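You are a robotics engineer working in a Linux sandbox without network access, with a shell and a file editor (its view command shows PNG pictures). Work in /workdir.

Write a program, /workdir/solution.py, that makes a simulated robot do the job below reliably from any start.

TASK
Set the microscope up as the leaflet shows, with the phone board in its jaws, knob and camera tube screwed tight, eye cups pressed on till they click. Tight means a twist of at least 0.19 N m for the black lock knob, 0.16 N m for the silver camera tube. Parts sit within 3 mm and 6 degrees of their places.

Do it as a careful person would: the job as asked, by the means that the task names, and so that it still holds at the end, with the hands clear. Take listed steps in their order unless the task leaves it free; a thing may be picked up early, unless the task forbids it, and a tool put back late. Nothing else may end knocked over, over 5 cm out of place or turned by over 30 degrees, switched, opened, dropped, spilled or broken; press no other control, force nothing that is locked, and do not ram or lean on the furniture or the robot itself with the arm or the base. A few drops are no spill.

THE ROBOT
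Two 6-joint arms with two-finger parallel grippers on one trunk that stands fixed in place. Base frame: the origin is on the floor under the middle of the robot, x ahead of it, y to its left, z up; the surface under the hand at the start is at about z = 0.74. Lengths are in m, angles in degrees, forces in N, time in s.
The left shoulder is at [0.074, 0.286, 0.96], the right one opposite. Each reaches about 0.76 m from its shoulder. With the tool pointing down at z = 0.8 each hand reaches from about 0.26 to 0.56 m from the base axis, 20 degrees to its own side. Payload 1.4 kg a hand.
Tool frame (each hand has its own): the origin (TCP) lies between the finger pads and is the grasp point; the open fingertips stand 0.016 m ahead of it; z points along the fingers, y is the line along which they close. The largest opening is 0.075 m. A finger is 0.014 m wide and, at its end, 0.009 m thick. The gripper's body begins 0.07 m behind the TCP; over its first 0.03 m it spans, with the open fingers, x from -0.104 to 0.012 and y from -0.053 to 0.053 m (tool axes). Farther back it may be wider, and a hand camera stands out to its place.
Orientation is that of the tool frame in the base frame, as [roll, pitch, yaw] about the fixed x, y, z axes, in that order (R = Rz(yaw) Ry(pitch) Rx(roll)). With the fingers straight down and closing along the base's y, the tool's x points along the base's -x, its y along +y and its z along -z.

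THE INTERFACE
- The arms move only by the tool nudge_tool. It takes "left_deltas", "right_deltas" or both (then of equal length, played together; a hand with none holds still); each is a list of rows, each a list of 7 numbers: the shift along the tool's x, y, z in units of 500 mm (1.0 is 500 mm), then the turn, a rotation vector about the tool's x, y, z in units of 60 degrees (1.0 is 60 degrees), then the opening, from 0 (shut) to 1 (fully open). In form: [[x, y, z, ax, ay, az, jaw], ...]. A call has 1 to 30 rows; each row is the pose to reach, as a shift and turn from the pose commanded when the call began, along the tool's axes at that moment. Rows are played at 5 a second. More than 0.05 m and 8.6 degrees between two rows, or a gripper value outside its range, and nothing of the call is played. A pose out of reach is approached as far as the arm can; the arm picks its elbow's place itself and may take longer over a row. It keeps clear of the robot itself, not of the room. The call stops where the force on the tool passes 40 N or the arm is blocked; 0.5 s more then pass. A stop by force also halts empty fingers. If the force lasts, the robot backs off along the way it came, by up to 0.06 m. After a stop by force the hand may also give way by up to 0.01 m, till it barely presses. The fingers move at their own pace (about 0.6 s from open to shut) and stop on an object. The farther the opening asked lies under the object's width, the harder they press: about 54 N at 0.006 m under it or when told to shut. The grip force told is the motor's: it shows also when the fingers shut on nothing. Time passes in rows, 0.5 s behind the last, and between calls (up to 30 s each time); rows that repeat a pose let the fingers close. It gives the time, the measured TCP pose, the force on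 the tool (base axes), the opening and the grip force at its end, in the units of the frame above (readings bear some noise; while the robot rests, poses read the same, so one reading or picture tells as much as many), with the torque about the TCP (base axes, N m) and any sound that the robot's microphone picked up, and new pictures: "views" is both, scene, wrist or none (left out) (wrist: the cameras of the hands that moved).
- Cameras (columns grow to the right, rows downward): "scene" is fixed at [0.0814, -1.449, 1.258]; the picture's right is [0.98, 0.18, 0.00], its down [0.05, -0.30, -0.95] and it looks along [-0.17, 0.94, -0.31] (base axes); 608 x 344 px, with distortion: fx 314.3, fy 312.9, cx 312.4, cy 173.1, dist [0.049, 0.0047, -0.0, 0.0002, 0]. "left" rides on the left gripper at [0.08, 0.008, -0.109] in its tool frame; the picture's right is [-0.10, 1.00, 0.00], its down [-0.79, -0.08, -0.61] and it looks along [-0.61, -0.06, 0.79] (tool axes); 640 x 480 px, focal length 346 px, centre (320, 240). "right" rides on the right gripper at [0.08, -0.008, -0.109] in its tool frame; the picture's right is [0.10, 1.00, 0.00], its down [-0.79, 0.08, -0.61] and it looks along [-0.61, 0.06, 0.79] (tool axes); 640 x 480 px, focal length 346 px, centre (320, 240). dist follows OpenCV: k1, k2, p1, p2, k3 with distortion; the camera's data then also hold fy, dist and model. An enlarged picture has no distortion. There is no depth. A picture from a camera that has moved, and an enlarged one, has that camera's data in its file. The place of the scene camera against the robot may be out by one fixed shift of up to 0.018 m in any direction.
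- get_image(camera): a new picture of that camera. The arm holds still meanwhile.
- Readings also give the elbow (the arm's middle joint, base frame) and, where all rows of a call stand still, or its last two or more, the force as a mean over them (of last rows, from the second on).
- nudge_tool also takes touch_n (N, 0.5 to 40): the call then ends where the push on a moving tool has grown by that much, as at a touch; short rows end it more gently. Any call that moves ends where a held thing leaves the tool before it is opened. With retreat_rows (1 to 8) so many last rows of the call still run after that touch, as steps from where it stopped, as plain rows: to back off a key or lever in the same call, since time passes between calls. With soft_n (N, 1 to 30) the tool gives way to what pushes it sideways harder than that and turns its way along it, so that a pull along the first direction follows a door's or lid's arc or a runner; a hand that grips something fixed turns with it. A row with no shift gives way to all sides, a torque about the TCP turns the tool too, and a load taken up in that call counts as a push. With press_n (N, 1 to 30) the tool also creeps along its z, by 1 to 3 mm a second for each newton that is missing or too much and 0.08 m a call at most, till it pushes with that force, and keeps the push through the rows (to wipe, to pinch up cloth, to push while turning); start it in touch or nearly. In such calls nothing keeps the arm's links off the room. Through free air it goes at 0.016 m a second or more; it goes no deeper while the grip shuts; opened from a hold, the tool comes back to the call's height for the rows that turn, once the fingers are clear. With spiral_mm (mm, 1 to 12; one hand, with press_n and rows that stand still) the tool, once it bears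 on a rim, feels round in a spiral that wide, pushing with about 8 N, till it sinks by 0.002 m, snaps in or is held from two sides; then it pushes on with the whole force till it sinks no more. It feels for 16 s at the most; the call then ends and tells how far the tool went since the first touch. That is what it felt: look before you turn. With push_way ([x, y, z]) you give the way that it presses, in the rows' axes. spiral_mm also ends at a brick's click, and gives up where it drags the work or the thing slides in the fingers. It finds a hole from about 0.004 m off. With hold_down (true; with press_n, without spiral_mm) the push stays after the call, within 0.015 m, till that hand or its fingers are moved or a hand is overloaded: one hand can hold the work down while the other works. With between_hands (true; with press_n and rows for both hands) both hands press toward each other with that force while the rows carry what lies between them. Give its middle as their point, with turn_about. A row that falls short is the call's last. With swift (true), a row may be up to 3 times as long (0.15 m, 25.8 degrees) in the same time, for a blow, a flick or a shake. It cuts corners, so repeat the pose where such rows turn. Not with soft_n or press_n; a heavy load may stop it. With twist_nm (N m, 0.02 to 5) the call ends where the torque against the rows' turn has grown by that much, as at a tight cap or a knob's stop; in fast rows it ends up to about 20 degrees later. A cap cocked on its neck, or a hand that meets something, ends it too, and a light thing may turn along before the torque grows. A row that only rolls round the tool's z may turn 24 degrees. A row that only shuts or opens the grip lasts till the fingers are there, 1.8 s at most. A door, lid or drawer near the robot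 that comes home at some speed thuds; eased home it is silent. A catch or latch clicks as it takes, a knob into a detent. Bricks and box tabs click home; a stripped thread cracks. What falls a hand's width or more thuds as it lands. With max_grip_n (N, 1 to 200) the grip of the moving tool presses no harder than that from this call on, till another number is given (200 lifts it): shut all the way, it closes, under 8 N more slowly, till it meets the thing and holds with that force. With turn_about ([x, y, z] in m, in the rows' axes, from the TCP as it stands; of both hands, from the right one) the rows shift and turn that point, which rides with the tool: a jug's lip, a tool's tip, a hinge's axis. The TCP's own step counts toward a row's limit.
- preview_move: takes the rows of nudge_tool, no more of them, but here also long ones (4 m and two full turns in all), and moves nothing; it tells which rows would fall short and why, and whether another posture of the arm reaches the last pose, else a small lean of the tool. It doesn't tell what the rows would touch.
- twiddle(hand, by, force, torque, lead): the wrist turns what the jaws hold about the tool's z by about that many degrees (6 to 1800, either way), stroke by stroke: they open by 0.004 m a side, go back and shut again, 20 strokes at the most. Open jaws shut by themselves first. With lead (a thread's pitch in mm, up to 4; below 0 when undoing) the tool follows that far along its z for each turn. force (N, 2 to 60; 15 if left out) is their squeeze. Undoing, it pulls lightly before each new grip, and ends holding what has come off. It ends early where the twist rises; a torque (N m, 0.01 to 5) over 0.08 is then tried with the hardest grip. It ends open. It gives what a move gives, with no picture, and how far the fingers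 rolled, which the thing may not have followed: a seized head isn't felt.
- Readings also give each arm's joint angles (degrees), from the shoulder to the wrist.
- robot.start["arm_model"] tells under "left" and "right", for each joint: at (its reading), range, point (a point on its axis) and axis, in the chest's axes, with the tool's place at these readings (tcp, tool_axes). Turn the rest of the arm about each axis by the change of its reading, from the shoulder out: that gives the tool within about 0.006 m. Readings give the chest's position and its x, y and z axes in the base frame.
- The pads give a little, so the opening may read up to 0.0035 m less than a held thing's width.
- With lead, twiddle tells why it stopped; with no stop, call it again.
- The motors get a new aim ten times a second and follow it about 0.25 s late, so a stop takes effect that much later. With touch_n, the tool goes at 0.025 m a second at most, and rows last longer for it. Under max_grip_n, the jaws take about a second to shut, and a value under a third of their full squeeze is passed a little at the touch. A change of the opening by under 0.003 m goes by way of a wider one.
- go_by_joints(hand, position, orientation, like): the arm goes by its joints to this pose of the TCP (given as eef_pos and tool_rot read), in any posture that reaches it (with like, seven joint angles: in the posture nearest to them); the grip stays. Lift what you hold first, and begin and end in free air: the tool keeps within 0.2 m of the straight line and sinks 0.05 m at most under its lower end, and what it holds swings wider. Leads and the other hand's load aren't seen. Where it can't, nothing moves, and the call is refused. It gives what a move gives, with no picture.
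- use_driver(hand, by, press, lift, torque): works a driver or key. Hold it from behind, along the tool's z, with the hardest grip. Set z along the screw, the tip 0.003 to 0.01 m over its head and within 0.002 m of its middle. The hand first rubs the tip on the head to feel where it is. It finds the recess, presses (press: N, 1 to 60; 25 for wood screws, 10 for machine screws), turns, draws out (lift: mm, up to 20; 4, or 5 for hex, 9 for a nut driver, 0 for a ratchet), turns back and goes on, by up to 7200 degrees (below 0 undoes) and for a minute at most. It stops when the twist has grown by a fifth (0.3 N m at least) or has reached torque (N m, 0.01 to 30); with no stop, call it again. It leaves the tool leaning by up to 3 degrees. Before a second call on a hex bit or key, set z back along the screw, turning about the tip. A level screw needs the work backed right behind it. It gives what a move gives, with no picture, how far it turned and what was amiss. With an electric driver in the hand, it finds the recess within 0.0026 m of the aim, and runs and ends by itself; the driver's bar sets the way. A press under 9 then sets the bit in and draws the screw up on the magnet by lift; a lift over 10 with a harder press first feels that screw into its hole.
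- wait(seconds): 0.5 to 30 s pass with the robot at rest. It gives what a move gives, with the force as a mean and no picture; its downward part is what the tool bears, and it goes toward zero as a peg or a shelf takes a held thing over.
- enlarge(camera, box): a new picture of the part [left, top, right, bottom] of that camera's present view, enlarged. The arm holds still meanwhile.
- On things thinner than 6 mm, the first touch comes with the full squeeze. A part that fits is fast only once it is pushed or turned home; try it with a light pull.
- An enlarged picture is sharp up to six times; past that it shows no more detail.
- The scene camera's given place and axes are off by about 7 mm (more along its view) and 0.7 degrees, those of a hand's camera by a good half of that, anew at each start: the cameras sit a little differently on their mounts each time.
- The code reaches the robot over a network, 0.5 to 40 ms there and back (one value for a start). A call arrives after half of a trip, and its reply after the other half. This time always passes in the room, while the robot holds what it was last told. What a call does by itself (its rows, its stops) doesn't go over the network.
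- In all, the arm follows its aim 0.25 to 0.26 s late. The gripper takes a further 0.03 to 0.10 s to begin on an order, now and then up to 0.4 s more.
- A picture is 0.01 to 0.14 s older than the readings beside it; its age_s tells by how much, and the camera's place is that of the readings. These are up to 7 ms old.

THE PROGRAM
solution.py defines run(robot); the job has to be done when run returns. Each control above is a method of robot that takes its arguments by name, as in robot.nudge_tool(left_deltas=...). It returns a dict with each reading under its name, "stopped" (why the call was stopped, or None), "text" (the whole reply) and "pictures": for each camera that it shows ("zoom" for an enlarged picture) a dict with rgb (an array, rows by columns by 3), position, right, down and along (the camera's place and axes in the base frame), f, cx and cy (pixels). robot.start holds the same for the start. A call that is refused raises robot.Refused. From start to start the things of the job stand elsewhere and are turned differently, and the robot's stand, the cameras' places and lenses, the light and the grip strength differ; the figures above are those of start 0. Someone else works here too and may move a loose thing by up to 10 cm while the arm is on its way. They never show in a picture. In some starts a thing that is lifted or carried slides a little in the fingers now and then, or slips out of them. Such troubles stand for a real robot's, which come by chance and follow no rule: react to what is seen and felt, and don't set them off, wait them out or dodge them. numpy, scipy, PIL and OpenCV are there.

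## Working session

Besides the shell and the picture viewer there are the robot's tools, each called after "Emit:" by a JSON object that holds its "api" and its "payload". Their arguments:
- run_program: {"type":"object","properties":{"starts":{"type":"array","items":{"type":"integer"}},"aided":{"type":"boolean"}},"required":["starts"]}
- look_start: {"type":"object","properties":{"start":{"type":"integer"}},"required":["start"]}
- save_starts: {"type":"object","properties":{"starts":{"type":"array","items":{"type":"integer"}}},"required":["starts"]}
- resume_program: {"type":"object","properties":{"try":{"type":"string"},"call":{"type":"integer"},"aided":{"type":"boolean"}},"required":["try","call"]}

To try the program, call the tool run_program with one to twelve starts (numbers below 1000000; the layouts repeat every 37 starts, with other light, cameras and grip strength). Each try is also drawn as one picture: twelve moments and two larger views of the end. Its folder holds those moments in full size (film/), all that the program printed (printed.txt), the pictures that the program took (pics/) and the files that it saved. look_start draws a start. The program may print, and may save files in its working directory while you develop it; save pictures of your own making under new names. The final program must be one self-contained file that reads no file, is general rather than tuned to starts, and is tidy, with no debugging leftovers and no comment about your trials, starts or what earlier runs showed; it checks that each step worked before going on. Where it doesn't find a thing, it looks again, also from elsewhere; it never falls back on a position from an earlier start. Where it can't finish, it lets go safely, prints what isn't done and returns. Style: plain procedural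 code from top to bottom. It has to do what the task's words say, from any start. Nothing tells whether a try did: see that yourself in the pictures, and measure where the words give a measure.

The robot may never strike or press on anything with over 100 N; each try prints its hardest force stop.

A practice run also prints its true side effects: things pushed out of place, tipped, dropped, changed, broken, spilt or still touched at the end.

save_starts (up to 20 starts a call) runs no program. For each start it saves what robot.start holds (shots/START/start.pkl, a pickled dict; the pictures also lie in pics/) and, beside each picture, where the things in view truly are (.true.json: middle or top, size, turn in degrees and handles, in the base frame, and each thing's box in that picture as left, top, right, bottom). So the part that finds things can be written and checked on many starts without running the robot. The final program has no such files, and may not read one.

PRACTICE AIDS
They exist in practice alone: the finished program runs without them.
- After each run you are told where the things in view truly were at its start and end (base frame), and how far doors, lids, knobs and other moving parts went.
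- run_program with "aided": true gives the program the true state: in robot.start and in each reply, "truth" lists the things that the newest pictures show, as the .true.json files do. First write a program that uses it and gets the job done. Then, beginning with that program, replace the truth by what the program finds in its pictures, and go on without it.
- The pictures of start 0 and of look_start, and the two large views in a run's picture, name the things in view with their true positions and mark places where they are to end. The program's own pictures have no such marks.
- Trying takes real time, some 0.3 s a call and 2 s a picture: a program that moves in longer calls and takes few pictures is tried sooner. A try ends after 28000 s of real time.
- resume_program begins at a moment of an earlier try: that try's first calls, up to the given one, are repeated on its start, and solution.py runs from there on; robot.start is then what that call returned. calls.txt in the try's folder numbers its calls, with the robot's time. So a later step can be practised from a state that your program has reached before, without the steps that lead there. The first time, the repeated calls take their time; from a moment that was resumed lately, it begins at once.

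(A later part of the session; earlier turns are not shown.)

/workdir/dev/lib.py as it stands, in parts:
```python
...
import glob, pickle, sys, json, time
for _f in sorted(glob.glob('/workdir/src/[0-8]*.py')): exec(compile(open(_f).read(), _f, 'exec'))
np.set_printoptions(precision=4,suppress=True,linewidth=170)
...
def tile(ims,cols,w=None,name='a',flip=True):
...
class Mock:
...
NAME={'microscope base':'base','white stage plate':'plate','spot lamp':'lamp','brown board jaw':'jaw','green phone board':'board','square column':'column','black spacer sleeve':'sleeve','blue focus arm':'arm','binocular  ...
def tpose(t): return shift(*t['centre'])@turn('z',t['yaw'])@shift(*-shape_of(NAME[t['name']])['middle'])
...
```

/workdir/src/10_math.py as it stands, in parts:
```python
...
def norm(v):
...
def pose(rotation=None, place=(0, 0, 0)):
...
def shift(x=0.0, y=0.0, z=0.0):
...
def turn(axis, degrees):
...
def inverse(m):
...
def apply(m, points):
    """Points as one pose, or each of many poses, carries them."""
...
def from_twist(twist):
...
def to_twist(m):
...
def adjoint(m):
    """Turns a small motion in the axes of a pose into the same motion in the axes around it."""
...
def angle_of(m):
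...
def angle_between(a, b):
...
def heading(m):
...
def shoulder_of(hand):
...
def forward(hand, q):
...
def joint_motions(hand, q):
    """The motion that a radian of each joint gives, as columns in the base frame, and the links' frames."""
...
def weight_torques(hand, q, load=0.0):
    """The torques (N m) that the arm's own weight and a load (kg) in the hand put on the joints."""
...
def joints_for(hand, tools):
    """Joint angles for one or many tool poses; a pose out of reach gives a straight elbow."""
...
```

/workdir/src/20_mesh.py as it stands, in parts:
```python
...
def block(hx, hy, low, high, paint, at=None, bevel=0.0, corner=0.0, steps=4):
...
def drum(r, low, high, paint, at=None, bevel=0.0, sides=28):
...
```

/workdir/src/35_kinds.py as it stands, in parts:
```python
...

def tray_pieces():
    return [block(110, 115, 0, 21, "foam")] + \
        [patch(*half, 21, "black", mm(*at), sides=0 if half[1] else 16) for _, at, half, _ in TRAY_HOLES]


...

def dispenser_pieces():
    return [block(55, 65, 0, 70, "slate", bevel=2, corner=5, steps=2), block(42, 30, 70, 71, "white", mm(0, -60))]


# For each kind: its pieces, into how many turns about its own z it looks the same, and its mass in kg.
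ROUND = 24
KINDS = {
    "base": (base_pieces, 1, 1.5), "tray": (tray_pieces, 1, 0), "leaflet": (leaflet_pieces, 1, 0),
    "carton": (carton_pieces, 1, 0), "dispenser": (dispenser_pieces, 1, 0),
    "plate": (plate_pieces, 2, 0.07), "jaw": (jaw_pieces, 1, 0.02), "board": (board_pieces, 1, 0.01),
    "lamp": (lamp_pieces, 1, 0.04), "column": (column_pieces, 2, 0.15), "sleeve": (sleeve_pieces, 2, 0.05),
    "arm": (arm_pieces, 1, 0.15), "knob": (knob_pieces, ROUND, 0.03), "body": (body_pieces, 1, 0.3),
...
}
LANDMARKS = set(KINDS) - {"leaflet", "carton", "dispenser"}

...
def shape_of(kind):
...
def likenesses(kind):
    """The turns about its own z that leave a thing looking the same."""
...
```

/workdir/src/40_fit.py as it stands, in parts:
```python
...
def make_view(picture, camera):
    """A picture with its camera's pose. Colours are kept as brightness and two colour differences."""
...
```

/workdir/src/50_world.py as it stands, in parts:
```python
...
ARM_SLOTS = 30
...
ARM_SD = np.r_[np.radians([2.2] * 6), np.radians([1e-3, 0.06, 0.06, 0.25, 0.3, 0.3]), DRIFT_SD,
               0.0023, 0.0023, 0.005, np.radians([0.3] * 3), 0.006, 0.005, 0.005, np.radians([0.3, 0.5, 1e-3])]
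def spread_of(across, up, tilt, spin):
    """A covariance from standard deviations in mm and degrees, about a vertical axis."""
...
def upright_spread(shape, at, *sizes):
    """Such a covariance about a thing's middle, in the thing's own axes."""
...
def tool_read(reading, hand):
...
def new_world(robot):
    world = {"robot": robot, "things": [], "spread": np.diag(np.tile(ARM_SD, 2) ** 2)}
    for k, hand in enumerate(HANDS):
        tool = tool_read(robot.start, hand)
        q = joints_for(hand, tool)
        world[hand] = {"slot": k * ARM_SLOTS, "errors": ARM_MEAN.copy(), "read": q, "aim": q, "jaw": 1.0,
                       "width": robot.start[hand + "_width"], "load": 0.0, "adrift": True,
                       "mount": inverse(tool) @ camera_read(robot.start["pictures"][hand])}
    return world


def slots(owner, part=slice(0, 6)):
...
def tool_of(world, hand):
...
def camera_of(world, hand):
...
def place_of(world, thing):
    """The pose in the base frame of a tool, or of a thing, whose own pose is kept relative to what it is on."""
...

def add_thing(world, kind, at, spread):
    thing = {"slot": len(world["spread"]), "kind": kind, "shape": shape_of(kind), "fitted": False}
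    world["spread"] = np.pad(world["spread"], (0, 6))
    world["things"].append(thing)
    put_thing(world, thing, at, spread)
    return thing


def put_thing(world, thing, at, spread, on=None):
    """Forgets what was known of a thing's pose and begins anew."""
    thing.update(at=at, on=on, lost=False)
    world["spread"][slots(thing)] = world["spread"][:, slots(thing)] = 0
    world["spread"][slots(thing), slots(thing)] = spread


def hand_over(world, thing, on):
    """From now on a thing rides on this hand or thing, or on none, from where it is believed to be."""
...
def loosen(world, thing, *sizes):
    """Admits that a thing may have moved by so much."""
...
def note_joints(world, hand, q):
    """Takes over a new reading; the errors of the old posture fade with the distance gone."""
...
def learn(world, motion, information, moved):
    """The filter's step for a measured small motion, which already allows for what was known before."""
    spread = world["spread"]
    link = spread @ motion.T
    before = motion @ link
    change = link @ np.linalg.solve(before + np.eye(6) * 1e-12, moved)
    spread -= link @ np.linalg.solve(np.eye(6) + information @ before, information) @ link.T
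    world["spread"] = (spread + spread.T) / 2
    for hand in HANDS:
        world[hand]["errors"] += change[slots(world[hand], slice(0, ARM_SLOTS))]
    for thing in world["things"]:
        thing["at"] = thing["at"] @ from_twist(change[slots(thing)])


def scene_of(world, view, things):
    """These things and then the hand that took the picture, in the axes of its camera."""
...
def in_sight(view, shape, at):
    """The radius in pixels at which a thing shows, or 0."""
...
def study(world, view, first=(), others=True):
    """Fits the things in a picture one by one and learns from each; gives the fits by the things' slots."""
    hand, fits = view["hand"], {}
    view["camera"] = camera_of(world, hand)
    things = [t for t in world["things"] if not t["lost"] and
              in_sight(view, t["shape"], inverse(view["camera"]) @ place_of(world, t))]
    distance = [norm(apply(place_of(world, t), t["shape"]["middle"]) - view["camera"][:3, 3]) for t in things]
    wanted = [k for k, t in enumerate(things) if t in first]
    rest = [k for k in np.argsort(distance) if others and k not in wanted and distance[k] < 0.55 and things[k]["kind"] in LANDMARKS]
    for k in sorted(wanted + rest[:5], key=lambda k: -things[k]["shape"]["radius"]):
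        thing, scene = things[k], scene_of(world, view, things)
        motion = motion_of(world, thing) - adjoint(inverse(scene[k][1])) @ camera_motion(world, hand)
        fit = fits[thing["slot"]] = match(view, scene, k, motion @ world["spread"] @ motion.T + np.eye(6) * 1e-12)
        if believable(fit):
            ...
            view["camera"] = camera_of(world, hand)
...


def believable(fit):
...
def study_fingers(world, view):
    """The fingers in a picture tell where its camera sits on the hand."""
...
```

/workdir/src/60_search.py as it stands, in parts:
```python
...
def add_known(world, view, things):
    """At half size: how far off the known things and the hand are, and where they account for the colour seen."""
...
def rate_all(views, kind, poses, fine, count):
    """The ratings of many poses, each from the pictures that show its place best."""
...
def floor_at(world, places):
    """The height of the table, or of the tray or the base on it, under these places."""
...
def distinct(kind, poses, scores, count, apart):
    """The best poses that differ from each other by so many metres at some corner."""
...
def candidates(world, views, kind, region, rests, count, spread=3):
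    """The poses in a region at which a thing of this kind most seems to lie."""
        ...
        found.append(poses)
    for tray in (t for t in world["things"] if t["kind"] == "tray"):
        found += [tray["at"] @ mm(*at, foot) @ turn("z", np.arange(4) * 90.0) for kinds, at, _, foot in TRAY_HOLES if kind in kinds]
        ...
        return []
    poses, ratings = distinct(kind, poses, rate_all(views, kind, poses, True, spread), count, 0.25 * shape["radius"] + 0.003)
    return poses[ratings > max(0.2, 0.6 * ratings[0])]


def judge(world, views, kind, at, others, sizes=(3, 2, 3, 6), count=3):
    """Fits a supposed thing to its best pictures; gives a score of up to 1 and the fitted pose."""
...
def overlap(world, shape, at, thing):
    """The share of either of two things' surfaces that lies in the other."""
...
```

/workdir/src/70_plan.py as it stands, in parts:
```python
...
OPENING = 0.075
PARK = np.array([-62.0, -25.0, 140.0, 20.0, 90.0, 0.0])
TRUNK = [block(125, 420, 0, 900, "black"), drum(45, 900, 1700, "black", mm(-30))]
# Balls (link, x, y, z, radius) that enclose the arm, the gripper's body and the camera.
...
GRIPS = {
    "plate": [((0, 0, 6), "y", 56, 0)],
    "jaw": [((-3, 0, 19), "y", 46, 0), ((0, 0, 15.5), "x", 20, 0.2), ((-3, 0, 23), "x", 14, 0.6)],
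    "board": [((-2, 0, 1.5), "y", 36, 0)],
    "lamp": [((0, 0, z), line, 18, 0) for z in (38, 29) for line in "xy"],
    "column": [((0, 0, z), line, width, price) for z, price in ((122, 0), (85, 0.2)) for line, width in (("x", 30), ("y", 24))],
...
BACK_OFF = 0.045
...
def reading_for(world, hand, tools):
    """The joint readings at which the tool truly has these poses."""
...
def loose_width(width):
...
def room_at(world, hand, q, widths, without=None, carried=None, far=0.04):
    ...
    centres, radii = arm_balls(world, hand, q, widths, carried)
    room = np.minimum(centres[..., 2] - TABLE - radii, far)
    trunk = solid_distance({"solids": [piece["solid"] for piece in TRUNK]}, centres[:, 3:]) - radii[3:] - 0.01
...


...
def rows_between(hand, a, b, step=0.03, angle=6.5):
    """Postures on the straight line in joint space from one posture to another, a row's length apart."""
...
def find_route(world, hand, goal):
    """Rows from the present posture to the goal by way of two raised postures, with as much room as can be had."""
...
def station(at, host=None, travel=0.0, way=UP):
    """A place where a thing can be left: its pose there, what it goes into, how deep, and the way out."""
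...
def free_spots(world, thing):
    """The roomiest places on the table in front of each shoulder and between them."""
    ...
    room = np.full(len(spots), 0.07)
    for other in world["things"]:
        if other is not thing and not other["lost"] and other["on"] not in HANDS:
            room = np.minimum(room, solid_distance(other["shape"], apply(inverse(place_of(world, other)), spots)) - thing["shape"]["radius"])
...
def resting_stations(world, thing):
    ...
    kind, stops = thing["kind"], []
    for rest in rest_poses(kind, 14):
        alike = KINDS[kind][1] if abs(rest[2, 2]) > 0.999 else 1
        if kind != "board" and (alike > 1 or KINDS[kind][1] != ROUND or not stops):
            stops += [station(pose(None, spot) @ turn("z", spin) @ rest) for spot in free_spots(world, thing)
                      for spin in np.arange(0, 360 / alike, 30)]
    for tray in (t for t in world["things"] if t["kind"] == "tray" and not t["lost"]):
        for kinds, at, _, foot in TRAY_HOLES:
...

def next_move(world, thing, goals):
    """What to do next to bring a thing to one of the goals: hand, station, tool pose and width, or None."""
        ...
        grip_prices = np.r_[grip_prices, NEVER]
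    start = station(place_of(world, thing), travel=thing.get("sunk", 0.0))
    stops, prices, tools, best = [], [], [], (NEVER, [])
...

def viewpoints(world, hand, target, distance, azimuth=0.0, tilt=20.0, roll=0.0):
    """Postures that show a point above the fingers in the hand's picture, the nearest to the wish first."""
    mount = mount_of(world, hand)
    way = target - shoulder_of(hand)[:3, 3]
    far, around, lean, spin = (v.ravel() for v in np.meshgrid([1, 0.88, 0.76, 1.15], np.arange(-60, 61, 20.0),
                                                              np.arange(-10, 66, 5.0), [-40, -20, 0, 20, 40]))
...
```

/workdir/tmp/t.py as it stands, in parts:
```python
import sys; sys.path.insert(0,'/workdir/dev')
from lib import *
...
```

```bash
cd /workdir && python - <<'E'
s=open('src/70_plan.py').read()
s=s.replace('''PARK = np.array([-62.0, -25.0, 140.0, 20.0, 90.0, 0.0])
TRUNK = [block(125, 420, 0, 900, "black"), drum(45, 900, 1700, "black", mm(-30))]''','''PARK = np.array([-62.0, -38.0, 135.0, 22.0, 90.0, 0.0])
TRUNK = [block(125, 430, 0, 840, "black"), drum(45, 840, 1700, "black", mm(-30))] + \\
    [drum(50, 840, 1000, "black", mm(60, y)) for y in (300, -300)]''')
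s=s.replace("room = np.minimum(centres[..., 2] - TABLE - radii, far)",'room = np.minimum(centres[..., 2] - world["floor"] - radii, far)')
s=s.replace('''    for rest in rest_poses(kind, 14):
        alike = KINDS[kind][1] if abs(rest[2, 2]) > 0.999 else 1
        if kind != "board" and (alike > 1 or KINDS[kind][1] != ROUND or not stops):
            stops += [station(pose(None, spot) @ turn("z", spin) @ rest) for spot in free_spots(world, thing)
                      for spin in np.arange(0, 360 / alike, 30)]
''','''    for spot in free_spots(world, thing):
        for rest in rest_poses(kind, 14) if kind in TOP_HEAVY else rest_poses(kind)[:1]:
            stops += [station(pose(None, spot) @ turn("z", spin) @ rest) for spin in np.arange(0, 360 / KINDS[kind][1], 30)]
''')
s=s.replace('''if kind in kinds and kind in ("lamp", "jaw") and \\
                    all(t is thing or t is tray or overlap(world, thing["shape"], seat, t) == 0 for t in world["things"]):''','''if kind in kinds and kind in TOP_HEAVY and \\
                    all(t in (thing, tray) or overlap(world, thing["shape"], seat, t) == 0 for t in present(world)):''')
s=s.replace('''    for thing in world["things"]:
        if thing is not without and not thing["lost"] and thing["on"] not in HANDS:''','''    for thing in present(world):
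        if thing is not without and thing["on"] not in HANDS:''')
s=s.replace('''    for other in world["things"]:
        if other is not thing and not other["lost"] and other["on"] not in HANDS:''','''    for other in present(world):
        if other is not thing and other["on"] not in HANDS:''')
s=s.replace('''for tray in (t for t in world["things"] if t["kind"] == "tray" and not t["lost"]):''','''for tray in present(world, "tray"):''')
s=s.replace('''def viewpoints(world, hand, target, distance, azimuth=0.0, tilt=20.0, roll=0.0):''','''def viewpoints(world, hand, target, distance, azimuth=None, tilt=20.0, roll=0.0):''')
s=s.replace('''    way = target - shoulder_of(hand)[:3, 3]
''','''    azimuth = bearing(hand, target) if azimuth is None else azimuth
''')
s=s.replace('''turn("z", np.degrees(np.arctan2(way[1], way[0])) + azimuth + around) @ \\''','''turn("z", azimuth + around) @ \\''')
s=s.replace('''def viewpoints(''','''def bearing(hand, place):
    way = place - shoulder_of(hand)[:3, 3]
    return np.degrees(np.arctan2(way[1], way[0]))


def viewpoints(''')
s=s.replace('''travel=thing.get("sunk", 0.0))''','''travel=thing["sunk"])''')
open('src/70_plan.py','w').write(s)

s=open('src/35_kinds.py').read()
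s=s.replace('''"carton": (carton_pieces, 1, 0), "dispenser": (dispenser_pieces, 1, 0),''','''"carton": (carton_pieces, 1, 0), "box": (box_pieces, 1, 0), "stand": (stand_pieces, 2, 0),''')
s=s.replace("def dispenser_pieces","def box_pieces")
s=s.replace('''# For each kind: its pieces''','''def stand_pieces():
    return [block(41, 24, 0, 4, "silver"), block(25, 7, 4, STAND_HEIGHT, "silver")]


# For each kind: its pieces''')
s=s.replace('''LANDMARKS = set(KINDS) - {"leaflet", "carton", "dispenser"}''','''BYSTANDERS = ("leaflet", "carton", "box")
LANDMARKS = set(KINDS) - {"stand", *BYSTANDERS}
TOP_HEAVY = ("jaw", "lamp")
PAIRS = ("jaw", "lamp", "eyepiece", "cup")''')
s=s.replace('''

def tray_pieces''','''STAND_HEIGHT = 12


def tray_pieces''')
open('src/35_kinds.py','w').write(s)

s=open('src/50_world.py').read()
s=s.replace('''    world = {"robot": robot, "things": [], "spread": np.diag(np.tile(ARM_SD, 2) ** 2)}
''','''    kinds = [*KINDS, *PAIRS]
    things = [{"slot": 2 * ARM_SLOTS + 6 * k, "kind": kind, "shape": shape_of(kind), "at": np.eye(4), "on": None,
               "lost": True, "fitted": False, "sunk": 0.0} for k, kind in enumerate(kinds)]
    world = {"robot": robot, "things": things, "floor": TABLE,
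             "spread": np.diag(np.r_[ARM_SD, ARM_SD, np.zeros(6 * len(kinds))] ** 2)}
''')
a=s.index("def add_thing"); b=s.index("def put_thing")
s=s[:a]+'''def present(world, *kinds):
    """The things whose places are known, of all kinds or of these."""
    return [thing for thing in world["things"] if not thing["lost"] and thing["kind"] in (kinds or KINDS)]


def middle_of(world, thing):
    return apply(place_of(world, thing), thing["shape"]["middle"])


'''+s[b:]
s=s.replace('''    things = [t for t in world["things"] if not t["lost"] and
              in_sight(view, t["shape"], inverse(view["camera"]) @ place_of(world, t))]
    distance = [norm(apply(place_of(world, t), t["shape"]["middle"]) - view["camera"][:3, 3]) for t in things]''','''    things = [t for t in present(world) if in_sight(view, t["shape"], inverse(view["camera"]) @ place_of(world, t))]
    distance = [norm(middle_of(world, t) - view["camera"][:3, 3]) for t in things]''')
open('src/50_world.py','w').write(s)

s=open('src/60_search.py').read()
s=s.replace('''    for thing in world["things"]:
        if thing["kind"] in ("tray", "base"):
            _, _, half, _, high = thing["shape"]["solids"][0]
            floor[(np.abs(apply(inverse(thing["at"]), places)[:, :2]) < half).all(1)] = TABLE + high
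''','''    for thing in present(world, "tray", "base"):
        _, _, half, _, high = thing["shape"]["solids"][0]
        floor[(np.abs(apply(inverse(thing["at"]), places)[:, :2]) < half).all(1)] = TABLE + high
''')
s=s.replace('''for tray in (t for t in world["things"] if t["kind"] == "tray"):''','''for tray in present(world, "tray"):''')
s=s.replace('''    poses, ratings = distinct(kind, poses, rate_all(views, kind, poses, True, spread), count, 0.25 * shape["radius"] + 0.003)
    return poses[ratings > max(0.2, 0.6 * ratings[0])]
''','''    poses, ratings = distinct(kind, poses, rate_all(views, kind, poses, True, spread), 3 * count, 0.25 * shape["radius"] + 0.003)
    free = [k for k, at in enumerate(poses) if unclaimed(world, kind, at)][:count]
    return [poses[k] for k in free if ratings[k] > max(0.15, 0.6 * ratings[free[0]])]
''')
s+='''

def unclaimed(world, kind, at):
    """Whether no known thing is where this one would be; the tray and the base may hold a part of it."""
    return all(overlap(world, shape_of(kind), at, thing) < (0.45 if thing["kind"] in ("tray", "base", "stand") else 0.12)
               for thing in present(world))


def settle(world, thing, guess, fitted, across):
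    """Enters a found thing; one that was found upright is taken to stand level at the height of its support."""
    shape = thing["shape"]
    if guess[2, 2] > 0.999 and thing["kind"] not in TOP_HEAVY:
        middle = np.r_[apply(fitted, shape["middle"])[:2], apply(guess, shape["middle"])[2]]
        at, sizes = pose(None, middle) @ turn("z", heading(fitted)) @ shift(*-shape["middle"]), (across, 0.4, 0.3, 5)
    else:
        at, sizes = fitted, (across, 2.5, 5, 5)
    put_thing(world, thing, at, upright_spread(shape, at, *sizes))
    lowest = apply(at, shape["points"])[:, 2].min()
    thing["sunk"] = max(floor_at(world, at[None, :3, 3])[0] - lowest, 0.0) * (thing["kind"] not in ("tray", "base"))
    if thing["kind"] == "board" and abs(lowest - TABLE - STAND_HEIGHT * MM) < 0.002:
        stand = next(t for t in world["things"] if t["kind"] == "stand")
        put_thing(world, stand, at @ mm(z=-STAND_HEIGHT), spread_of(0.1, 0.1, 0.1, 0.1))


def search(world, views, kinds, region, any_way=False, rough=False):
    """Looks for the missing things of these kinds in the pictures, the surest first; gives those that it found."""
    found = []
    for _ in range(3):
        missing = {t["kind"]: t for t in world["things"] if t["lost"] and t["kind"] in kinds}
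        if not missing:
            break
        known, guesses, before = present(world), [], len(found)
        for view in views:
            add_known(world, view, known)
        for kind in missing:
            rests = rest_poses(kind) if any_way or kind in TOP_HEAVY else [shift(*-shape_of(kind)["middle"][:2])]
            rests = rests + [mm(z=STAND_HEIGHT)] * (kind == "board")
            for guess in candidates(world, views, kind, region, rests, 4 + 4 * (len(rests) > 2), 1 if rough else 3):
                score, fitted = judge(world, views, kind, guess, known, *(((12, 12, 4, 6), 1) if rough else ((3, 2, 3, 6), 3)))
                guesses.append((score, kind, guess, fitted))
        for score, kind, guess, fitted in sorted(guesses, key=lambda g: -g[0]):
            thing = next((t for t in world["things"] if t["lost"] and t["kind"] == kind), None)
            if thing and score > (0.15 if kind in BYSTANDERS else 0.3) and unclaimed(world, kind, fitted):
                settle(world, thing, guess, guess if rough else fitted, 25 if rough else 4)
                found.append(thing)
        if len(found) == before:
            break
    return found


def review(world, views, things):
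    """Learns from earlier pictures where these things are, and then places those pictures' cameras anew."""
    now = {hand: world[hand]["read"] for hand in HANDS}
    for view in views:
        note_joints(world, view["hand"], view["q"])
        study(world, view, things, others=False)
    for view in views:
        note_joints(world, view["hand"], view["q"])
        view["camera"] = camera_of(world, view["hand"])
    for hand in HANDS:
        note_joints(world, hand, now[hand])
'''
open('src/60_search.py','w').write(s)
E
cat > src/80_move.py <<'E'


# ----------------------------------------------------------------------------------------------
# Moving: rows are worked out in joint space, with the joints' friction and sag made up for
# ----------------------------------------------------------------------------------------------

LAG = np.array([0.3, 1.1, 0.8, 0.9, 0.8, 0.7])      # degrees by which friction makes each joint trail its aim
SOFTNESS = np.array([0.7, 0.7, 0.7, 4.0, 4.0, 4.0])  # degrees that each joint yields to a N m


class Trouble(Exception):
    """A step did not go as it should."""


def hear(world, reply):
    for hand in HANDS:
        note_joints(world, hand, joints_for(hand, tool_read(reply, hand)))
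        world[hand].update(width=reply[hand + "_width"], torque=np.array(reply[hand + "_wrist_torque"]))
    return reply


def sag_of(world, hand, q):
    """By how many degrees the load in the hand pulls the joints down."""
    return SOFTNESS * (weight_torques(hand, q, world[hand]["load"]) - weight_torques(hand, q))


def play(world, hand, aims, **options):
    """Sends the arm through these joint aims, one to a row; gives the last reply."""
    arm, aims = world[hand], np.array(aims)
    while len(aims):
        steps = inverse(forward(hand, arm["aim"])) @ forward(hand, aims[:30])
        count = max(1, int(np.cumprod(angle_of(steps) < 150).sum()))
        rows = np.c_[steps[:, :3, 3] / 0.5, Rotation.from_matrix(steps[:, :3, :3]).as_rotvec(degrees=True) / 60,
                     np.full(len(steps), arm["jaw"])]
        reply = hear(world, world["robot"].nudge_tool(**{hand + "_deltas": rows[:count].tolist()}, **options))
        if reply["stopped"]:
            arm.update(aim=arm["read"], adrift=True)
            break
        arm["aim"], aims = aims[count - 1], aims[count:]
    return reply


def take_bearings(world, hand):
    """After a stop the arm's aim is not known; an absolute move to where the arm stands sets it anew."""
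    arm = world[hand]
    aim = arm["read"] - sag_of(world, hand, arm["read"])
    tool = forward(hand, aim)
    try:
        hear(world, world["robot"].go_by_joints(
            hand=hand, position=tool[:3, 3].tolist(), like=np.insert(aim, 2, 0).tolist(),
            orientation=Rotation.from_matrix(tool[:3, :3]).as_euler("xyz", degrees=True).tolist()))
        arm.update(aim=aim, adrift=False)
    except world["robot"].Refused:
        pass


def set_jaws(world, hand, width, **options):
    world[hand]["jaw"] = float(np.clip(width / OPENING, 0, 1))
    return play(world, hand, [world[hand]["aim"]] * 4, **options)


def travel(world, hand, goal):
    """Goes through free air to a posture, once the other arm is out of the way."""
    arm, other = world[hand], HANDS[hand == "left"]
    if goal is not PARK and np.abs(world[other]["read"] - PARK).max() > 5:
        travel(world, other, PARK)
    for _ in range(3):
        if arm["adrift"]:
            take_bearings(world, hand)
        rows = find_route(world, hand, goal)
        if rows is None:
            raise Trouble("the arm has no free way")
        rows = np.vstack([arm["read"], rows])
        if len(rows) > 3:
            rows = np.vstack([rows[0], 0.65 * rows[0] + 0.35 * rows[1], rows[1:-1], 0.35 * rows[-2] + 0.65 * rows[-1], rows[-1]])
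        ahead = np.diff(rows, axis=0)
        aims = rows[1:] + LAG * np.clip(ahead / 0.1, -1, 1) * 0.7 - [sag_of(world, hand, q) for q in rows[1:]]
        if len(aims):
            play(world, hand, aims)
        if np.abs(arm["read"] - goal).max() < 3 and not arm["adrift"]:
            return
        arm["adrift"] = True
    raise Trouble("the arm did not get where it was sent")


def run_up(aim, way):
    """Rows that back the joints off and bring them to their aim at a steady pace, which friction upsets least."""
    return [aim - way * back for back in (2 * LAG + [0.6, 1.6, 1.6, 1.6, 1.6, 1.6],) * 2 + ([0.4, 1, 1, 1, 1, 1], [0.2] + [0.5] * 5, 0)]


def poses_between(a, b, count):
    twist = to_twist(inverse(a) @ b)
    return np.array([a @ from_twist(twist * part) for part in np.linspace(0, 1, count + 1)])


def follow(world, hand, tools, from_afar=False, **options):
    """Takes the tool truly through these poses, a row to each after the first."""
    q = reading_for(world, hand, tools)
    ways = np.sign(np.diff(q, axis=0)) * (np.ptp(q, axis=0) > 0.12)
    sag = sag_of(world, hand, q[-1])
    lead = [q[0] + ways[0] * LAG - sag]
    if from_afar:
        ways = np.where(ways == 0, 1, ways)
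        lead = run_up(q[0] + ways[0] * LAG - sag, ways[0])
    lead = list(rows_between(hand, world[hand]["aim"], lead[0], 0.02, 5)) + lead[1:]
    return play(world, hand, lead + list(q[1:] + ways * LAG - sag), **options)


def glide(world, hand, start, end, pace=0.006, from_afar=False, **options):
    """A straight move of the tool at so many metres a row."""
    step = inverse(start) @ end
    return follow(world, hand, poses_between(start, end, int(max(norm(step[:3, 3]) / pace, angle_of(step) / 3)) + 1), from_afar, **options)


def withdraw(world, hand, way, pace=0.008):
    """A straight move from where the tool stands by this shift in the base frame."""
    tool = tool_of(world, hand)
    return glide(world, hand, tool, pose(None, way) @ tool, pace)


def line_up(world, hand, tool, corners, way, play_left):
    """Sets the other joints so that the shoulder alone will bring these points of the tool to their places.

    Gives the shoulder's reading for that and by how much the points will then miss across the way."""
    arm = world[hand]
    goal = reading_for(world, hand, tool)
    points = apply(tool, corners)
    motions = np.radians(joint_motions(hand, goal)[0])
    slopes = motions[:3] + np.cross(motions[3:].T, points[:, None]).transpose(0, 2, 1)
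    centre = slopes.mean(0)
    sides = np.where(np.linalg.solve(motions, np.r_[-way, 0, 0, 0]) < 0, -1.0, 1.0)
    for attempt in range(9):
        off = arm["read"] - goal
        off[1] = 0
        off[1] = -(way @ centre @ off) / (way @ centre[:, 1])
        misses = slopes @ off
        miss = norm(misses - np.outer(misses @ way, way)).max()
        allowed = play_left * (1 + attempt / 8)
        if (miss < allowed and np.abs(off[3:]).max() < 0.8) or attempt == 8:
            return goal[1] + off[1], miss
        swing = norm(np.moveaxis(slopes - centre, 2, 0)).max(1) * np.abs(off)
        redo = np.r_[[False] * 3, ((swing > 0.5 * allowed) | (np.abs(off) > 0.6))[3:]]
        wrist = off[3:] * ~redo[3:]
        wanted = goal + np.r_[-np.linalg.solve(centre[:, :3], centre[:, 3:] @ wrist), wrist]
        redo[[0, 2]] = np.abs(arm["read"] - wanted)[[0, 2]] * norm(centre.T)[[0, 2]] > 0.35 * allowed
        redo[0] |= not redo.any()
        aim = np.where(redo, wanted + sides * LAG, arm["read"]) - sag_of(world, hand, goal)
        play(world, hand, run_up(aim, sides * redo))


def take_view(world, hand):
    arm = world[hand]
    reply = play(world, hand, [arm["aim"]] * 2, views="wrist")
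    return dict(make_view(reply["pictures"][hand], camera_of(world, hand)), hand=hand, width=arm["width"], q=arm["read"])


def view_of(world, hand, target, *wish):
    """Goes to look at a place; gives a list with the picture, which is empty if the arm cannot see it."""
    for q in viewpoints(world, hand, np.array(target), *wish)[:2]:
        try:
            travel(world, hand, q)
            return [take_view(world, hand)]
        except Trouble:
            continue
    return []
E
cat > src/85_work.py <<'E'


# ----------------------------------------------------------------------------------------------
# Working: finding, picking up, fitting and checking
# ----------------------------------------------------------------------------------------------

BENCH = ((0.14, 0.76), (-0.66, 0.58))
SURROUNDINGS = ((0.3, 0.95), (-0.5, 0.8))
PARTS = tuple(GRIPS)


def sweep(world):
    """Pictures of the whole bench from well above it."""
    views = []
    for hand, lanes in (("right", (-0.42, -0.12)), ("left", (0.36, 0.06))):
        for y, xs in zip(lanes, ((0.25, 0.44, 0.62), (0.62, 0.44, 0.25))):
            for x in xs:
                views += view_of(world, hand, (x, y, TABLE), 0.42, 0.0, 10)
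    return views


def survey(world):
    """Finds all things, and learns the errors of the arms and cameras on the way."""
    world["floor"] = TABLE + 0.17
    views = sweep(world)
    for hand in HANDS:
        for view in [v for v in views if v["hand"] == hand][:3]:
            study_fingers(world, view)
    review(world, views, [])
    if not search(world, views, ["base"], BENCH, rough=True):
        raise Trouble("the base was not found")
    base = present(world, "base")[0]
    for hand in HANDS:
        for aside, tilt, roll in ((0, 10, -80), (0, 10, 80), (45 * SIDE[hand], 40, 0)):
            views += view_of(world, hand, middle_of(world, base), 0.33, bearing(hand, middle_of(world, base)) + aside, tilt, roll)
    worth = -norm(np.array([v["camera"][:3, 3] for v in views]) - middle_of(world, base))
    review(world, [views[k] for k in np.argsort(-worth)], [base])
    review(world, views, search(world, views, ["tray"], BENCH, rough=True))
    review(world, views, search(world, views, ["body", "arm", "plate"], BENCH))
    search(world, views, BYSTANDERS, SURROUNDINGS)
    review(world, views, search(world, views, PARTS, BENCH))
    world["floor"] = TABLE


def nearest_hand(place):
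    return "left" if place[1] > 0 else "right"


def find_again(world, thing):
    """Looks for a thing near where it last was, and then all over the bench."""
    last = middle_of(world, thing) * [1, 1, 0] + [0, 0, TABLE]
    known = thing["on"] is not None or thing["at"][2, 3] > 0
    thing.update(lost=True, on=None, fitted=False)
    world["floor"] = TABLE + (0.16 if thing["kind"] in ("column", "body") else 0.07)
    try:
        views = []
        for distance, aside, reach in ((0.3, 0, 0.13), (0.4, 50, 0.22), (0.36, -50, 0.22)) * bool(known):
            hand = nearest_hand(last)
            for view in view_of(world, hand, last, distance, bearing(hand, last) + aside, 15 + abs(aside) / 3):
                study(world, view)
                views.append(view)
            region = np.clip(last[:2, None] + [-reach, reach], *np.array(BENCH).T[..., None])
            if len(views) > 1 and search(world, views, [thing["kind"]], region, any_way=True):
                break
        else:
            views += sweep(world)
            search(world, views, [thing["kind"]], BENCH, any_way=True)
    finally:
        world["floor"] = TABLE
    if thing["lost"]:
        raise Trouble(f"the {thing['kind']} was not found")
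    review(world, views, [thing])


def look_at(world, hand, *things):
    """Takes a picture and learns from it; tells for each of these things whether it is where it was believed."""
    fits = study(world, take_view(world, hand), things)
    return [believable(fits.get(thing["slot"])) for thing in things]


def grip_spread(thing, *sizes):
    """A covariance, in a held thing's axes, from deviations in mm and degrees along and about the tool's axes."""
    to_own = adjoint(inverse(thing["at"]))
    return to_own @ np.diag(np.r_[np.array(sizes[:3]) * MM, np.radians(sizes[3:])] ** 2) @ to_own.T


def let_go(world, thing, on=None):
    hand = thing["on"]
    hand_over(world, thing, on)
    world[hand]["load"] = 0.0
    set_jaws(world, hand, min(thing["width"] + 0.011, OPENING))
    withdraw(world, hand, -BACK_OFF * tool_of(world, hand)[:3, 2])


def still_held(world, thing):
    """Checks the grip by its width; a thing that has gone is given up as lost."""
    hand = thing["on"]
    if world[hand]["width"] < thing["width"] - 0.006:
        hand_over(world, thing, None)
        world[hand]["load"] = 0.0
        thing["lost"] = True
        raise Trouble(f"the {thing['kind']} left the fingers")


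def pick_up(world, thing, move):
    hand, arm = move["hand"], world[move["hand"]]
    grasp = inverse(place_of(world, thing)) @ move["tool"]
    arm["jaw"] = float(loose_width(move["width"]) / OPENING)
    travel(world, hand, reading_for(world, hand, move["tool"] @ shift(z=-BACK_OFF)))
    loosen(world, thing, 2, 0.3, 0.3, 3)
    if not look_at(world, hand, thing)[0]:
        thing["lost"] = True
        raise Trouble(f"the {thing['kind']} is not where it was")
    if KINDS[thing["kind"]][1] == ROUND:
        grasp = min(likenesses(thing["kind"]) @ grasp, key=lambda g: angle_of(inverse(move["tool"]) @ place_of(world, thing) @ g))
    tool = place_of(world, thing) @ grasp
    for start in (BACK_OFF - 0.008, 0.025, 0.025):
        glide(world, hand, tool @ shift(z=-start), tool, from_afar=True)
        off = to_twist(inverse(tool) @ tool_of(world, hand))
        if (np.abs(off[:3]) < [0.0025, 0.003, 0.002]).all():
            break
        withdraw(world, hand, -0.02 * tool[:3, 2])
    else:
        thing["lost"] = True
        raise Trouble(f"the fingers did not get round the {thing['kind']}")
    set_jaws(world, hand, 0, max_grip_n=25 if thing["kind"] == "board" else 200)
    if not -0.0045 < arm["width"] - move["width"] < 0.002:
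        set_jaws(world, hand, loose_width(max(arm["width"], move["width"])))
        withdraw(world, hand, -BACK_OFF * tool[:3, 2])
        thing["lost"] = True
        raise Trouble(f"the fingers did not close on the {thing['kind']} as they should")
    off = to_twist(inverse(tool) @ tool_of(world, hand)) * [1, 0, 1, 0, 1, 0]
    thing.update(at=inverse(grasp @ from_twist(off)), width=move["width"], fitted=False)
    put_thing(world, thing, thing["at"], grip_spread(thing, 1.2, 0.3, 1.2, 0.7, 2, 0.7), hand)
    arm["load"] = KINDS[thing["kind"]][2]
    withdraw(world, hand, move["station"]["way"] * (move["station"]["travel"] + 0.03), 0.006)
    check_grip(world, thing)


def check_grip(world, thing, *others):
    """Sees how a thing lies in the fingers, where it may have slid; tells whether the other things were seen too."""
    still_held(world, thing)
    view = take_view(world, thing["on"])
    seen = []
    for sizes in ((0.7, 0.1, 0.7, 0.2, 1.5, 0.2), (4, 0.3, 4, 1, 10, 1)):
        world["spread"][slots(thing), slots(thing)] += grip_spread(thing, *sizes)
        fits = study(world, view, (thing,) + others * (not seen), not seen)
        seen = seen or [believable(fits.get(other["slot"])) for other in others] + [True]
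        if believable(fits.get(thing["slot"])):
            break
    return all(seen)


def foot_of(thing):
    """The corners of the end with which a thing goes into its place, in its own axes."""
    at, form, half, low, _ = thing["shape"]["solids"][0]
    return apply(at, [(x * half[0], y * half[1], low) for x in (-1, 1) for y in (-1, 1)] if form == "square" else [(0, 0, low)])


def height_over(world, thing, seat):
    """How far a thing's foot is above its seat, along the seat's z."""
    return apply(inverse(seat) @ place_of(world, thing), foot_of(thing).mean(0))[2] - foot_of(thing)[0, 2]


def lower_into(world, thing, move):
    """Brings a held thing over its station and puts it in; tells whether it went down all the way."""
    hand, stop = move["hand"], move["station"]
    arm, host, depth = world[hand], stop["host"], stop["travel"]
    seat_on_host = inverse(place_of(world, host)) @ move["tool"] @ thing["at"]

    def seat():
        return place_of(world, host) @ seat_on_host

    def tool_at(height):
        return seat() @ shift(z=height) @ inverse(thing["at"])

    def hover():
        return reading_for(world, hand, tool_at(depth + 0.002)) - [0, 1.7, 0, 0, 0, 0]

    travel(world, hand, hover())
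    for attempt in range(4):
        for base in present(world, "base"):
            loosen(world, base, 0.5, 0.01, 0.01, 0.3)
        if not check_grip(world, thing, host):
            raise Trouble(f"the {host['kind']} is not where it was")
        shoulder, _ = line_up(world, hand, tool_at(depth), apply(thing["at"], foot_of(thing)), stop["way"], 0.0004)
        aim = arm["read"] - sag_of(world, hand, arm["read"])
        steps = np.arange(arm["read"][1], shoulder + 0.5, 0.4)[1:] - arm["read"][1]
        play(world, hand, [aim + np.eye(6)[1] * (LAG[1] + step) for step in [0, *steps]])
        glide(world, hand, tool_at(depth - 0.002), tool_at(max(depth - 0.014, -0.006)), 0.003)
        if height_over(world, thing, seat()) < depth - min(0.005, 0.6 * depth):
            glide(world, hand, tool_at(height_over(world, thing, seat())), tool_at(-0.006), 0.005)
            if height_over(world, thing, seat()) < 0.0018:
                return True
        glide(world, hand, tool_of(world, hand), tool_at(depth + 0.012))
    return False


def set_down(world, thing, move):
    """Sets a held thing on the table."""
    hand, seat = move["hand"], move["tool"] @ thing["at"]
    travel(world, hand, reading_for(world, hand, shift(z=0.03) @ move["tool"]))
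    check_grip(world, thing)
    tool = seat @ inverse(thing["at"])
    glide(world, hand, shift(z=0.02) @ tool, shift(z=-0.003) @ tool, 0.004, from_afar=True)
    let_go(world, thing)
    loosen(world, thing, 1.5, 1, 2, 3)
    thing["sunk"] = 0.0
    look_at(world, hand, thing)


def misfit(thing, seat):
    """How many metres and degrees a thing on its host is from this seat."""
    off = inverse(seat) @ thing["at"]
    middle = thing["shape"]["middle"]
    return norm(apply(off, middle) - middle), angle_of(off @ likenesses(thing["kind"])).min() \
        if KINDS[thing["kind"]][1] != ROUND else angle_between(off[:3, 2], UP)


def fit(world, thing, seats, depth):
    """Brings a thing to one of these seats, each a host and a pose on it, changing the grip on the way if need be."""
    for _ in range(8):
        if thing["lost"]:
            find_again(world, thing)
        goals = [dict(station(place_of(world, host) @ at, host, depth, (place_of(world, host) @ at)[:3, 2]), seat=at)
                 for host, at in seats]
        move = next_move(world, thing, goals)
        if move is None:
            raise Trouble(f"no way was found to bring the {thing['kind']} to its place")
        stop = move["station"]
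        if thing["on"] not in HANDS:
            pick_up(world, thing, move)
        elif stop["host"] is None:
            set_down(world, thing, move)
        elif not lower_into(world, thing, move):
            raise Trouble(f"the {thing['kind']} did not go in")
        else:
            let_go(world, thing, stop["host"])
            seat = stop.get("seat", inverse(place_of(world, stop["host"])) @ stop["at"])
            put_thing(world, thing, seat, spread_of(1, 1.5, 2, 2), stop["host"])
            seen = look_at(world, move["hand"], thing)[0]
            thing["sunk"] = stop["travel"]
            if "seat" in stop:
                gap, angle = misfit(thing, seat)
                if not seen or gap > 0.002 or angle > 4:
                    raise Trouble(f"the {thing['kind']} does not sit right")
                put_thing(world, thing, seat, spread_of(0.3, 0.3, 0.4, 0.4), stop["host"])
                thing["fitted"] = True
                return
    raise Trouble(f"the {thing['kind']} did not get to its place")
E
cat > src/90_run.py <<'E'


# ----------------------------------------------------------------------------------------------
# The leaflet's steps
# ----------------------------------------------------------------------------------------------

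EYE_TUBES = [mm(0, -41.2, 117.7) @ turn("x", 25) @ mm(x, 0, -22) for x in (30, -30)]
# The part, what it goes on, its seats there, and how many millimetres it slides in.
STEPS = [
    ("plate", "base", [mm(0, -33.5, 20)], 4.2),
    ("jaw", "plate", [turn("z", spin) @ mm(-39, 0, 0.5) for spin in (0, 180)], 9.5),
    ("board", "plate", [mm(z=18.5)], 9),
    ("lamp", "base", [mm(x, 33.5, 21) for x in (72, -72)], 17),
    ("column", "base", [mm(0, 71.5, 20)], 46),
    ("sleeve", "column", [mm(z=46)], 100),
    ("arm", "column", [mm(z=94)], 52),
    ("knob", "column", [mm(z=146)], 7),
    ("body", "arm", [mm(0, -105, -19.3)], 39),
    ("tube", "body", [mm(0, 20, 92)], 5.5),
    ("camera", "tube", [mm(z=14)], 20),
    ("eyepiece", "body", EYE_TUBES, 22),
    ("cup", "eyepiece", [mm(z=45.5)], 6.5),
]


def free_seats(world, kind, host_kind, poses):
    return [(host, at) for host in present(world, host_kind) for at in poses
            if not any(t["fitted"] and t["on"] is host and misfit(t, at)[0] < 0.01 for t in present(world, kind))]


def do_step(world, kind, host_kind, poses, depth):
    """Fits all parts of a kind, trying again after each trouble."""
    troubles = 0
    while parts := [t for t in world["things"] if t["kind"] == kind and not t["fitted"]]:
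        thing = min(parts, key=lambda t: (t["on"] not in HANDS, t["lost"]))
        try:
            fit(world, thing, free_seats(world, kind, host_kind, poses), depth * MM)
        except Trouble as trouble:
            print(f"Trying again: {trouble}.")
            troubles += 1
            if troubles > 5:
                raise


def run(robot):
    world = new_world(robot)
    try:
        survey(world)
        for step in STEPS:
            do_step(world, *step)
    except Trouble as trouble:
        print(f"Not done: {trouble}.")
E
sed -i 's#src/\[0-8\]\*.py#src/[0-9]*.py#' dev/lib.py
cat > dev/harness.py <<'E'
"""dev harness: execs src, logs to log.txt, saves states. CONFIG comes from solution.py"""
import sys, traceback, copy
sys.path.insert(0,'/workdir/dev')
import lib
from lib import *
G=lib.__dict__
class Wrap:
    def __init__(s,r,n=0): s.r=r; s.n=n; s.start=r.start; s.Refused=r.Refused; s.last=None; s.truth={}; s.rec=[]
    def __getattr__(s,k):
        f=getattr(s.r,k)
        def g(**kw):
            s.n+=1
            try: r=f(**kw)
            except s.r.Refused as e: say('REFUSED',k,str(e)[:200]); raise
            s.last=r
            for t in r.get('truth') or []: s.truth[t['name'],len([1 for u in r['truth'][:r['truth'].index(t)] if u['name']==t['name']])]=t
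            if r.get('stopped'): say('STOPPED',r['stopped'])
            snd=[l for l in r['text'].split('\n') if 'sound' in l.lower() or 'heard' in l.lower()]
            if snd: say('SOUND',snd)
            return r
        return g
R=None; T0=time.time()
def say(*a):
    with open('log.txt','a') as f: print(f"[{R.n if R else 0} {time.time()-T0:.0f}s]",*a,file=f)
def f1(v,k=1): return ' '.join(f'{x*k:.1f}' for x in np.ravel(v))
def f2(v,k=1): return ' '.join(f'{x*k:.2f}' for x in np.ravel(v))
def tw(t): return f1(t[:3],1e3)+' | '+f1(np.degrees(t[3:]))
def strip(w):
    w=dict(w); w['robot']=None; return w
def dump(w,name): pickle.dump((R.n if R else 0,strip(w)),open(name+'.pkl','wb'))
def load(path,robot=None):
    n,w=pickle.load(open(path,'rb')); w['robot']=robot
    for t in w['things']: t['shape']=shape_of(t['kind'])
    return n,w
def wrap(name,after=None,before=None):
    f=G[name]
    def g(*a,**k):
        if before: before(*a,**k)
        r=f(*a,**k)
        if after: after(r,*a,**k)
        return r
    G[name]=g
def truth_err(w,t):
    T=[u for u in (R.last.get('truth') or []) if NAME.get(u['name'])==t['kind']]
    if not T: return ''
    d=min((middle_of(w,t)-u['centre'] for u in T),key=norm)
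    return ' err '+f1(d,1e3)
def hooks():
    def b_study(w,v,first=(),others=True):
        if others and 'n' not in v:
            v['n']=R.n; ww=strip(w); ww['things']=None
            pickle.dump((dict(v,tones=None),copy.deepcopy([dict(t,shape=None,on=(t['on']['slot'] if isinstance(t['on'],dict) else t['on'])) for t in w['things']]),ww),open(f'v{R.n}.pkl','wb'))
    def a_study(fits,w,v,first=(),others=True):
        if not others and not len(first)==1 or 'n' not in v: return
        by={t['slot']:t for t in w['things']}
        say(' look',' ; '.join((by[s]['kind']+(' None' if f is None else f" {f['fit']:.2f}/{f['surprise']:.1f}"+(f" sh{f['shown']:.1f} [{tw(f['moved'])}]{truth_err(w,by[s])}" if by[s] in first else ''))) for s,f in fits.items()))
    wrap('study',a_study,b_study)
    def a_play(r,w,h,aims,**o):
        R.rec.append((R.n,h,np.array(aims),w[h]['read'],w[h]['load'],r[h+'_force'],r[h+'_wrist_torque'],w[h]['width']))
    wrap('play',a_play)
    wrap('line_up',lambda r,w,h,*a:say(' line_up miss',f2(r[1],1e3)))
    def a_follow(r,w,h,tools,*a,**k):
        say(' follow',f1(norm(tools[-1][:3,3]-tools[0][:3,3]),1e3),'off(world)',f1(tool_of(w,h)[:3,3]-tools[-1][:3,3],1e3),'ang',f1(angle_of(inverse(tools[-1])@tool_of(w,h))),'F',f1(r[h+'_force']))
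    wrap('follow',a_follow)
    wrap('next_move',lambda r,w,t,g:say('MOVE',t['kind'],r and (r['hand'],round(r['price'],2),[tuple(map(int,l)) for l in r['legs']],'tilt',round(float(angle_between(r['tool'][:3,2],-UP))),f1(reading_for(w,r['hand'],r['tool'])))))
    wrap('set_jaws',lambda r,w,h,*a,**k:say(' jaws',f1(w[h]['width'],1e3),f1(r[h+'_gripper_force'])))
    wrap('settle',lambda r,w,t,*a:say('FOUND',t['kind'],f1(middle_of(w,t),1e3),'tilt',round(float(angle_between(t['at'][:3,2],UP)))))
    wrap('find_again',None,lambda w,t:say('FIND AGAIN',t['kind']))
    def b_search(w,views,kinds,*a,**k):
        if kinds is PARTS or len(kinds)==1 and kinds[0] in PARTS: pickle.dump(([{k:v[k] for k in('rgb','camera','f','centre','size','hand','width','q')} for v in views],strip(w)),open(f'search{R.n}.pkl','wb'))
    wrap('search',None,b_search)
    G['print']=lambda *a:(say('PRINT',*a),print(*a))
def main(robot,state=None,first=0,last=99,extra=None):
    global R
    R=Wrap(robot); hooks()
    try:
        if state: R.n,w=load(state,R)
        else:
            w=new_world(R); G['survey'](w); dump(w,'s0'); say('STATE s0 missing',[t['kind'] for t in w['things'] if t['lost']])
        for i,step in list(enumerate(STEPS))[first:last]:
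            G['do_step'](w,*step); dump(w,f's{i+1}'); say(f'STATE s{i+1} after',step[0])
        if extra: extra(w)
    except Exception:
        say(traceback.format_exc()); print(traceback.format_exc()[-300:])
    pickle.dump(R.rec,open('rec.pkl','wb'))
E
cat > solution.py <<'E'
import sys; sys.path.insert(0,'/workdir/dev')
import harness
def run(robot): harness.main(robot,last=7)
E
cat > dev/mock.py <<'E'
"""kinematic mock for syntax checks"""
from lib import *
import lay
def truth_world(s):
    R=Mock(); R.start=pickle.load(open(f'/workdir/shots/{s}/start.pkl','rb')); w=new_world(R)
    for h in HANDS: w[h]['read']=w[h]['aim']=PARK
    for t in lay.things(s):
        k=NAME.get(t['name'])
        th=next((x for x in w['things'] if x['lost'] and x['kind']==k),None)
        if th is None: continue
        at=tpose(t)
        if t['tilt']:
            rest=min(rest_poses(k),key=lambda r:abs(angle_between(r[:3,2],UP)-t['tilt']))
            at=shift(*t['centre'][:2],t['foot_top_z'][0])@turn('z',t['yaw'])@rest
        settle(w,th,at,at,1)
    return w
E
python - <<'E'
import sys; sys.path.insert(0,'/workdir/dev')
from mock import *
for s in (0,2):
  w=truth_world(s); print('start',s,[t['kind'] for t in w['things'] if t['lost']])
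  t0=time.time(); q=viewpoints(w,'right',np.array([.44,-.42,.74]),.42,0.,10)[0]; print(q,len(find_route(w,'right',q)),time.time()-t0)
  for kind,hk,poses,depth in STEPS:
    for th in [t for t in w['things'] if t['kind']==kind]:
        seats=free_seats(w,kind,hk,poses); t0=time.time()
        goals=[dict(station(place_of(w,h)@at,h,depth*MM,(place_of(w,h)@at)[:3,2]),seat=at) for h,at in seats]
        m=None if th['lost'] else next_move(w,th,goals)
        print(' ',kind,m and (round(m['price'],1),[tuple(map(int,l)) for l in m['legs']]),round(time.time()-t0,1),end=';')
        h,at=seats[m['legs'][-1][0]-1 if m else 0]; put_thing(w,th,at,np.eye(6)*1e-8,h); th['fitted']=True
  print()
E
```

```text
start 0 ['tray', 'leaflet', 'carton', 'box', 'tube', 'jaw']
[-21.1201  15.1544  77.0202  81.4132  87.7992 -15.3793] 13 0.3587665557861328
  plate (np.float64(3.9), [(0, 1, 168), (1, 1, 168)]) 0.4;  jaw (np.float64(2.1), [(0, 1, 120), (2, 1, 120)]) 1.7;  jaw None 0.0;  board (np.float64(3.0), [(0, 1, 121), (1, 1, 121)]) 0.5;  lamp None 19.1;  lamp None 21.2;  column (np.float64(1.7), [(0, 1, 279), (1, 1, 279)]) 1.6;  sleeve (np.float64(2.5), [(0, 1, 267), (1, 1, 267)]) 0.8;  arm (np.float64(1.3), [(0, 1, 127), (1, 1, 127)]) 1.2;  knob (np.float64(2.5), [(0, 1, 121), (1, 1, 121)]) 3.0;  body (np.float64(1.2), [(0, 1, 2), (1, 1, 2)]) 1.2;  tube None 0.0;  camera (np.float64(1.4), [(0, 1, 20), (1, 1, 20)]) 2.9;  eyepiece (np.float64(1.5), [(0, 0, 24), (2, 0, 24)]) 3.5;  eyepiece (np.float64(1.4), [(0, 1, 24), (1, 1, 24)]) 4.6;  cup None 3.1;  cup (np.float64(3.8), [(0, 0, 166), (1, 0, 166)]) 2.9;
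start 2 ['tray', 'leaflet', 'carton', 'box', 'tube', 'cup']
[-21.0308  15.0911  77.1027  81.3801  87.7726 -15.3099] 13 0.36150622367858887
  plate (np.float64(3.9), [(0, 1, 168), (1, 1, 168)]) 0.4;  jaw (np.float64(2.2), [(0, 0, 312), (2, 0, 312)]) 0.7;  jaw None 18.5;  board (np.float64(2.7), [(0, 1, 312), (1, 1, 312)]) 0.3;  lamp None 23.0;  lamp None 1.7;  column (np.float64(1.3), [(0, 0, 14), (1, 0, 14)]) 0.6;  sleeve (np.float64(2.2), [(0, 1, 116), (1, 1, 116)]) 0.3;  arm (np.float64(1.5), [(0, 1, 128), (1, 1, 128)]) 0.3;  knob (np.float64(2.3), [(0, 1, 120), (1, 1, 120)]) 2.5;  body (np.float64(5.1), [(0, 1, 106), (20, 1, 106), (20, 0, 1), (1, 0, 1)]) 3.5;  tube None 0.0;  camera (np.float64(1.3), [(0, 0, 21), (1, 0, 21)]) 2.9;  eyepiece (np.float64(1.6), [(0, 0, 19), (2, 0, 19)]) 5.2;  eyepiece (np.float64(1.6), [(0, 1, 20), (1, 1, 20)]) 2.7;  cup (np.float64(3.0), [(0, 0, 168), (1, 0, 168)]) 2.5;  cup None 0.0;
```

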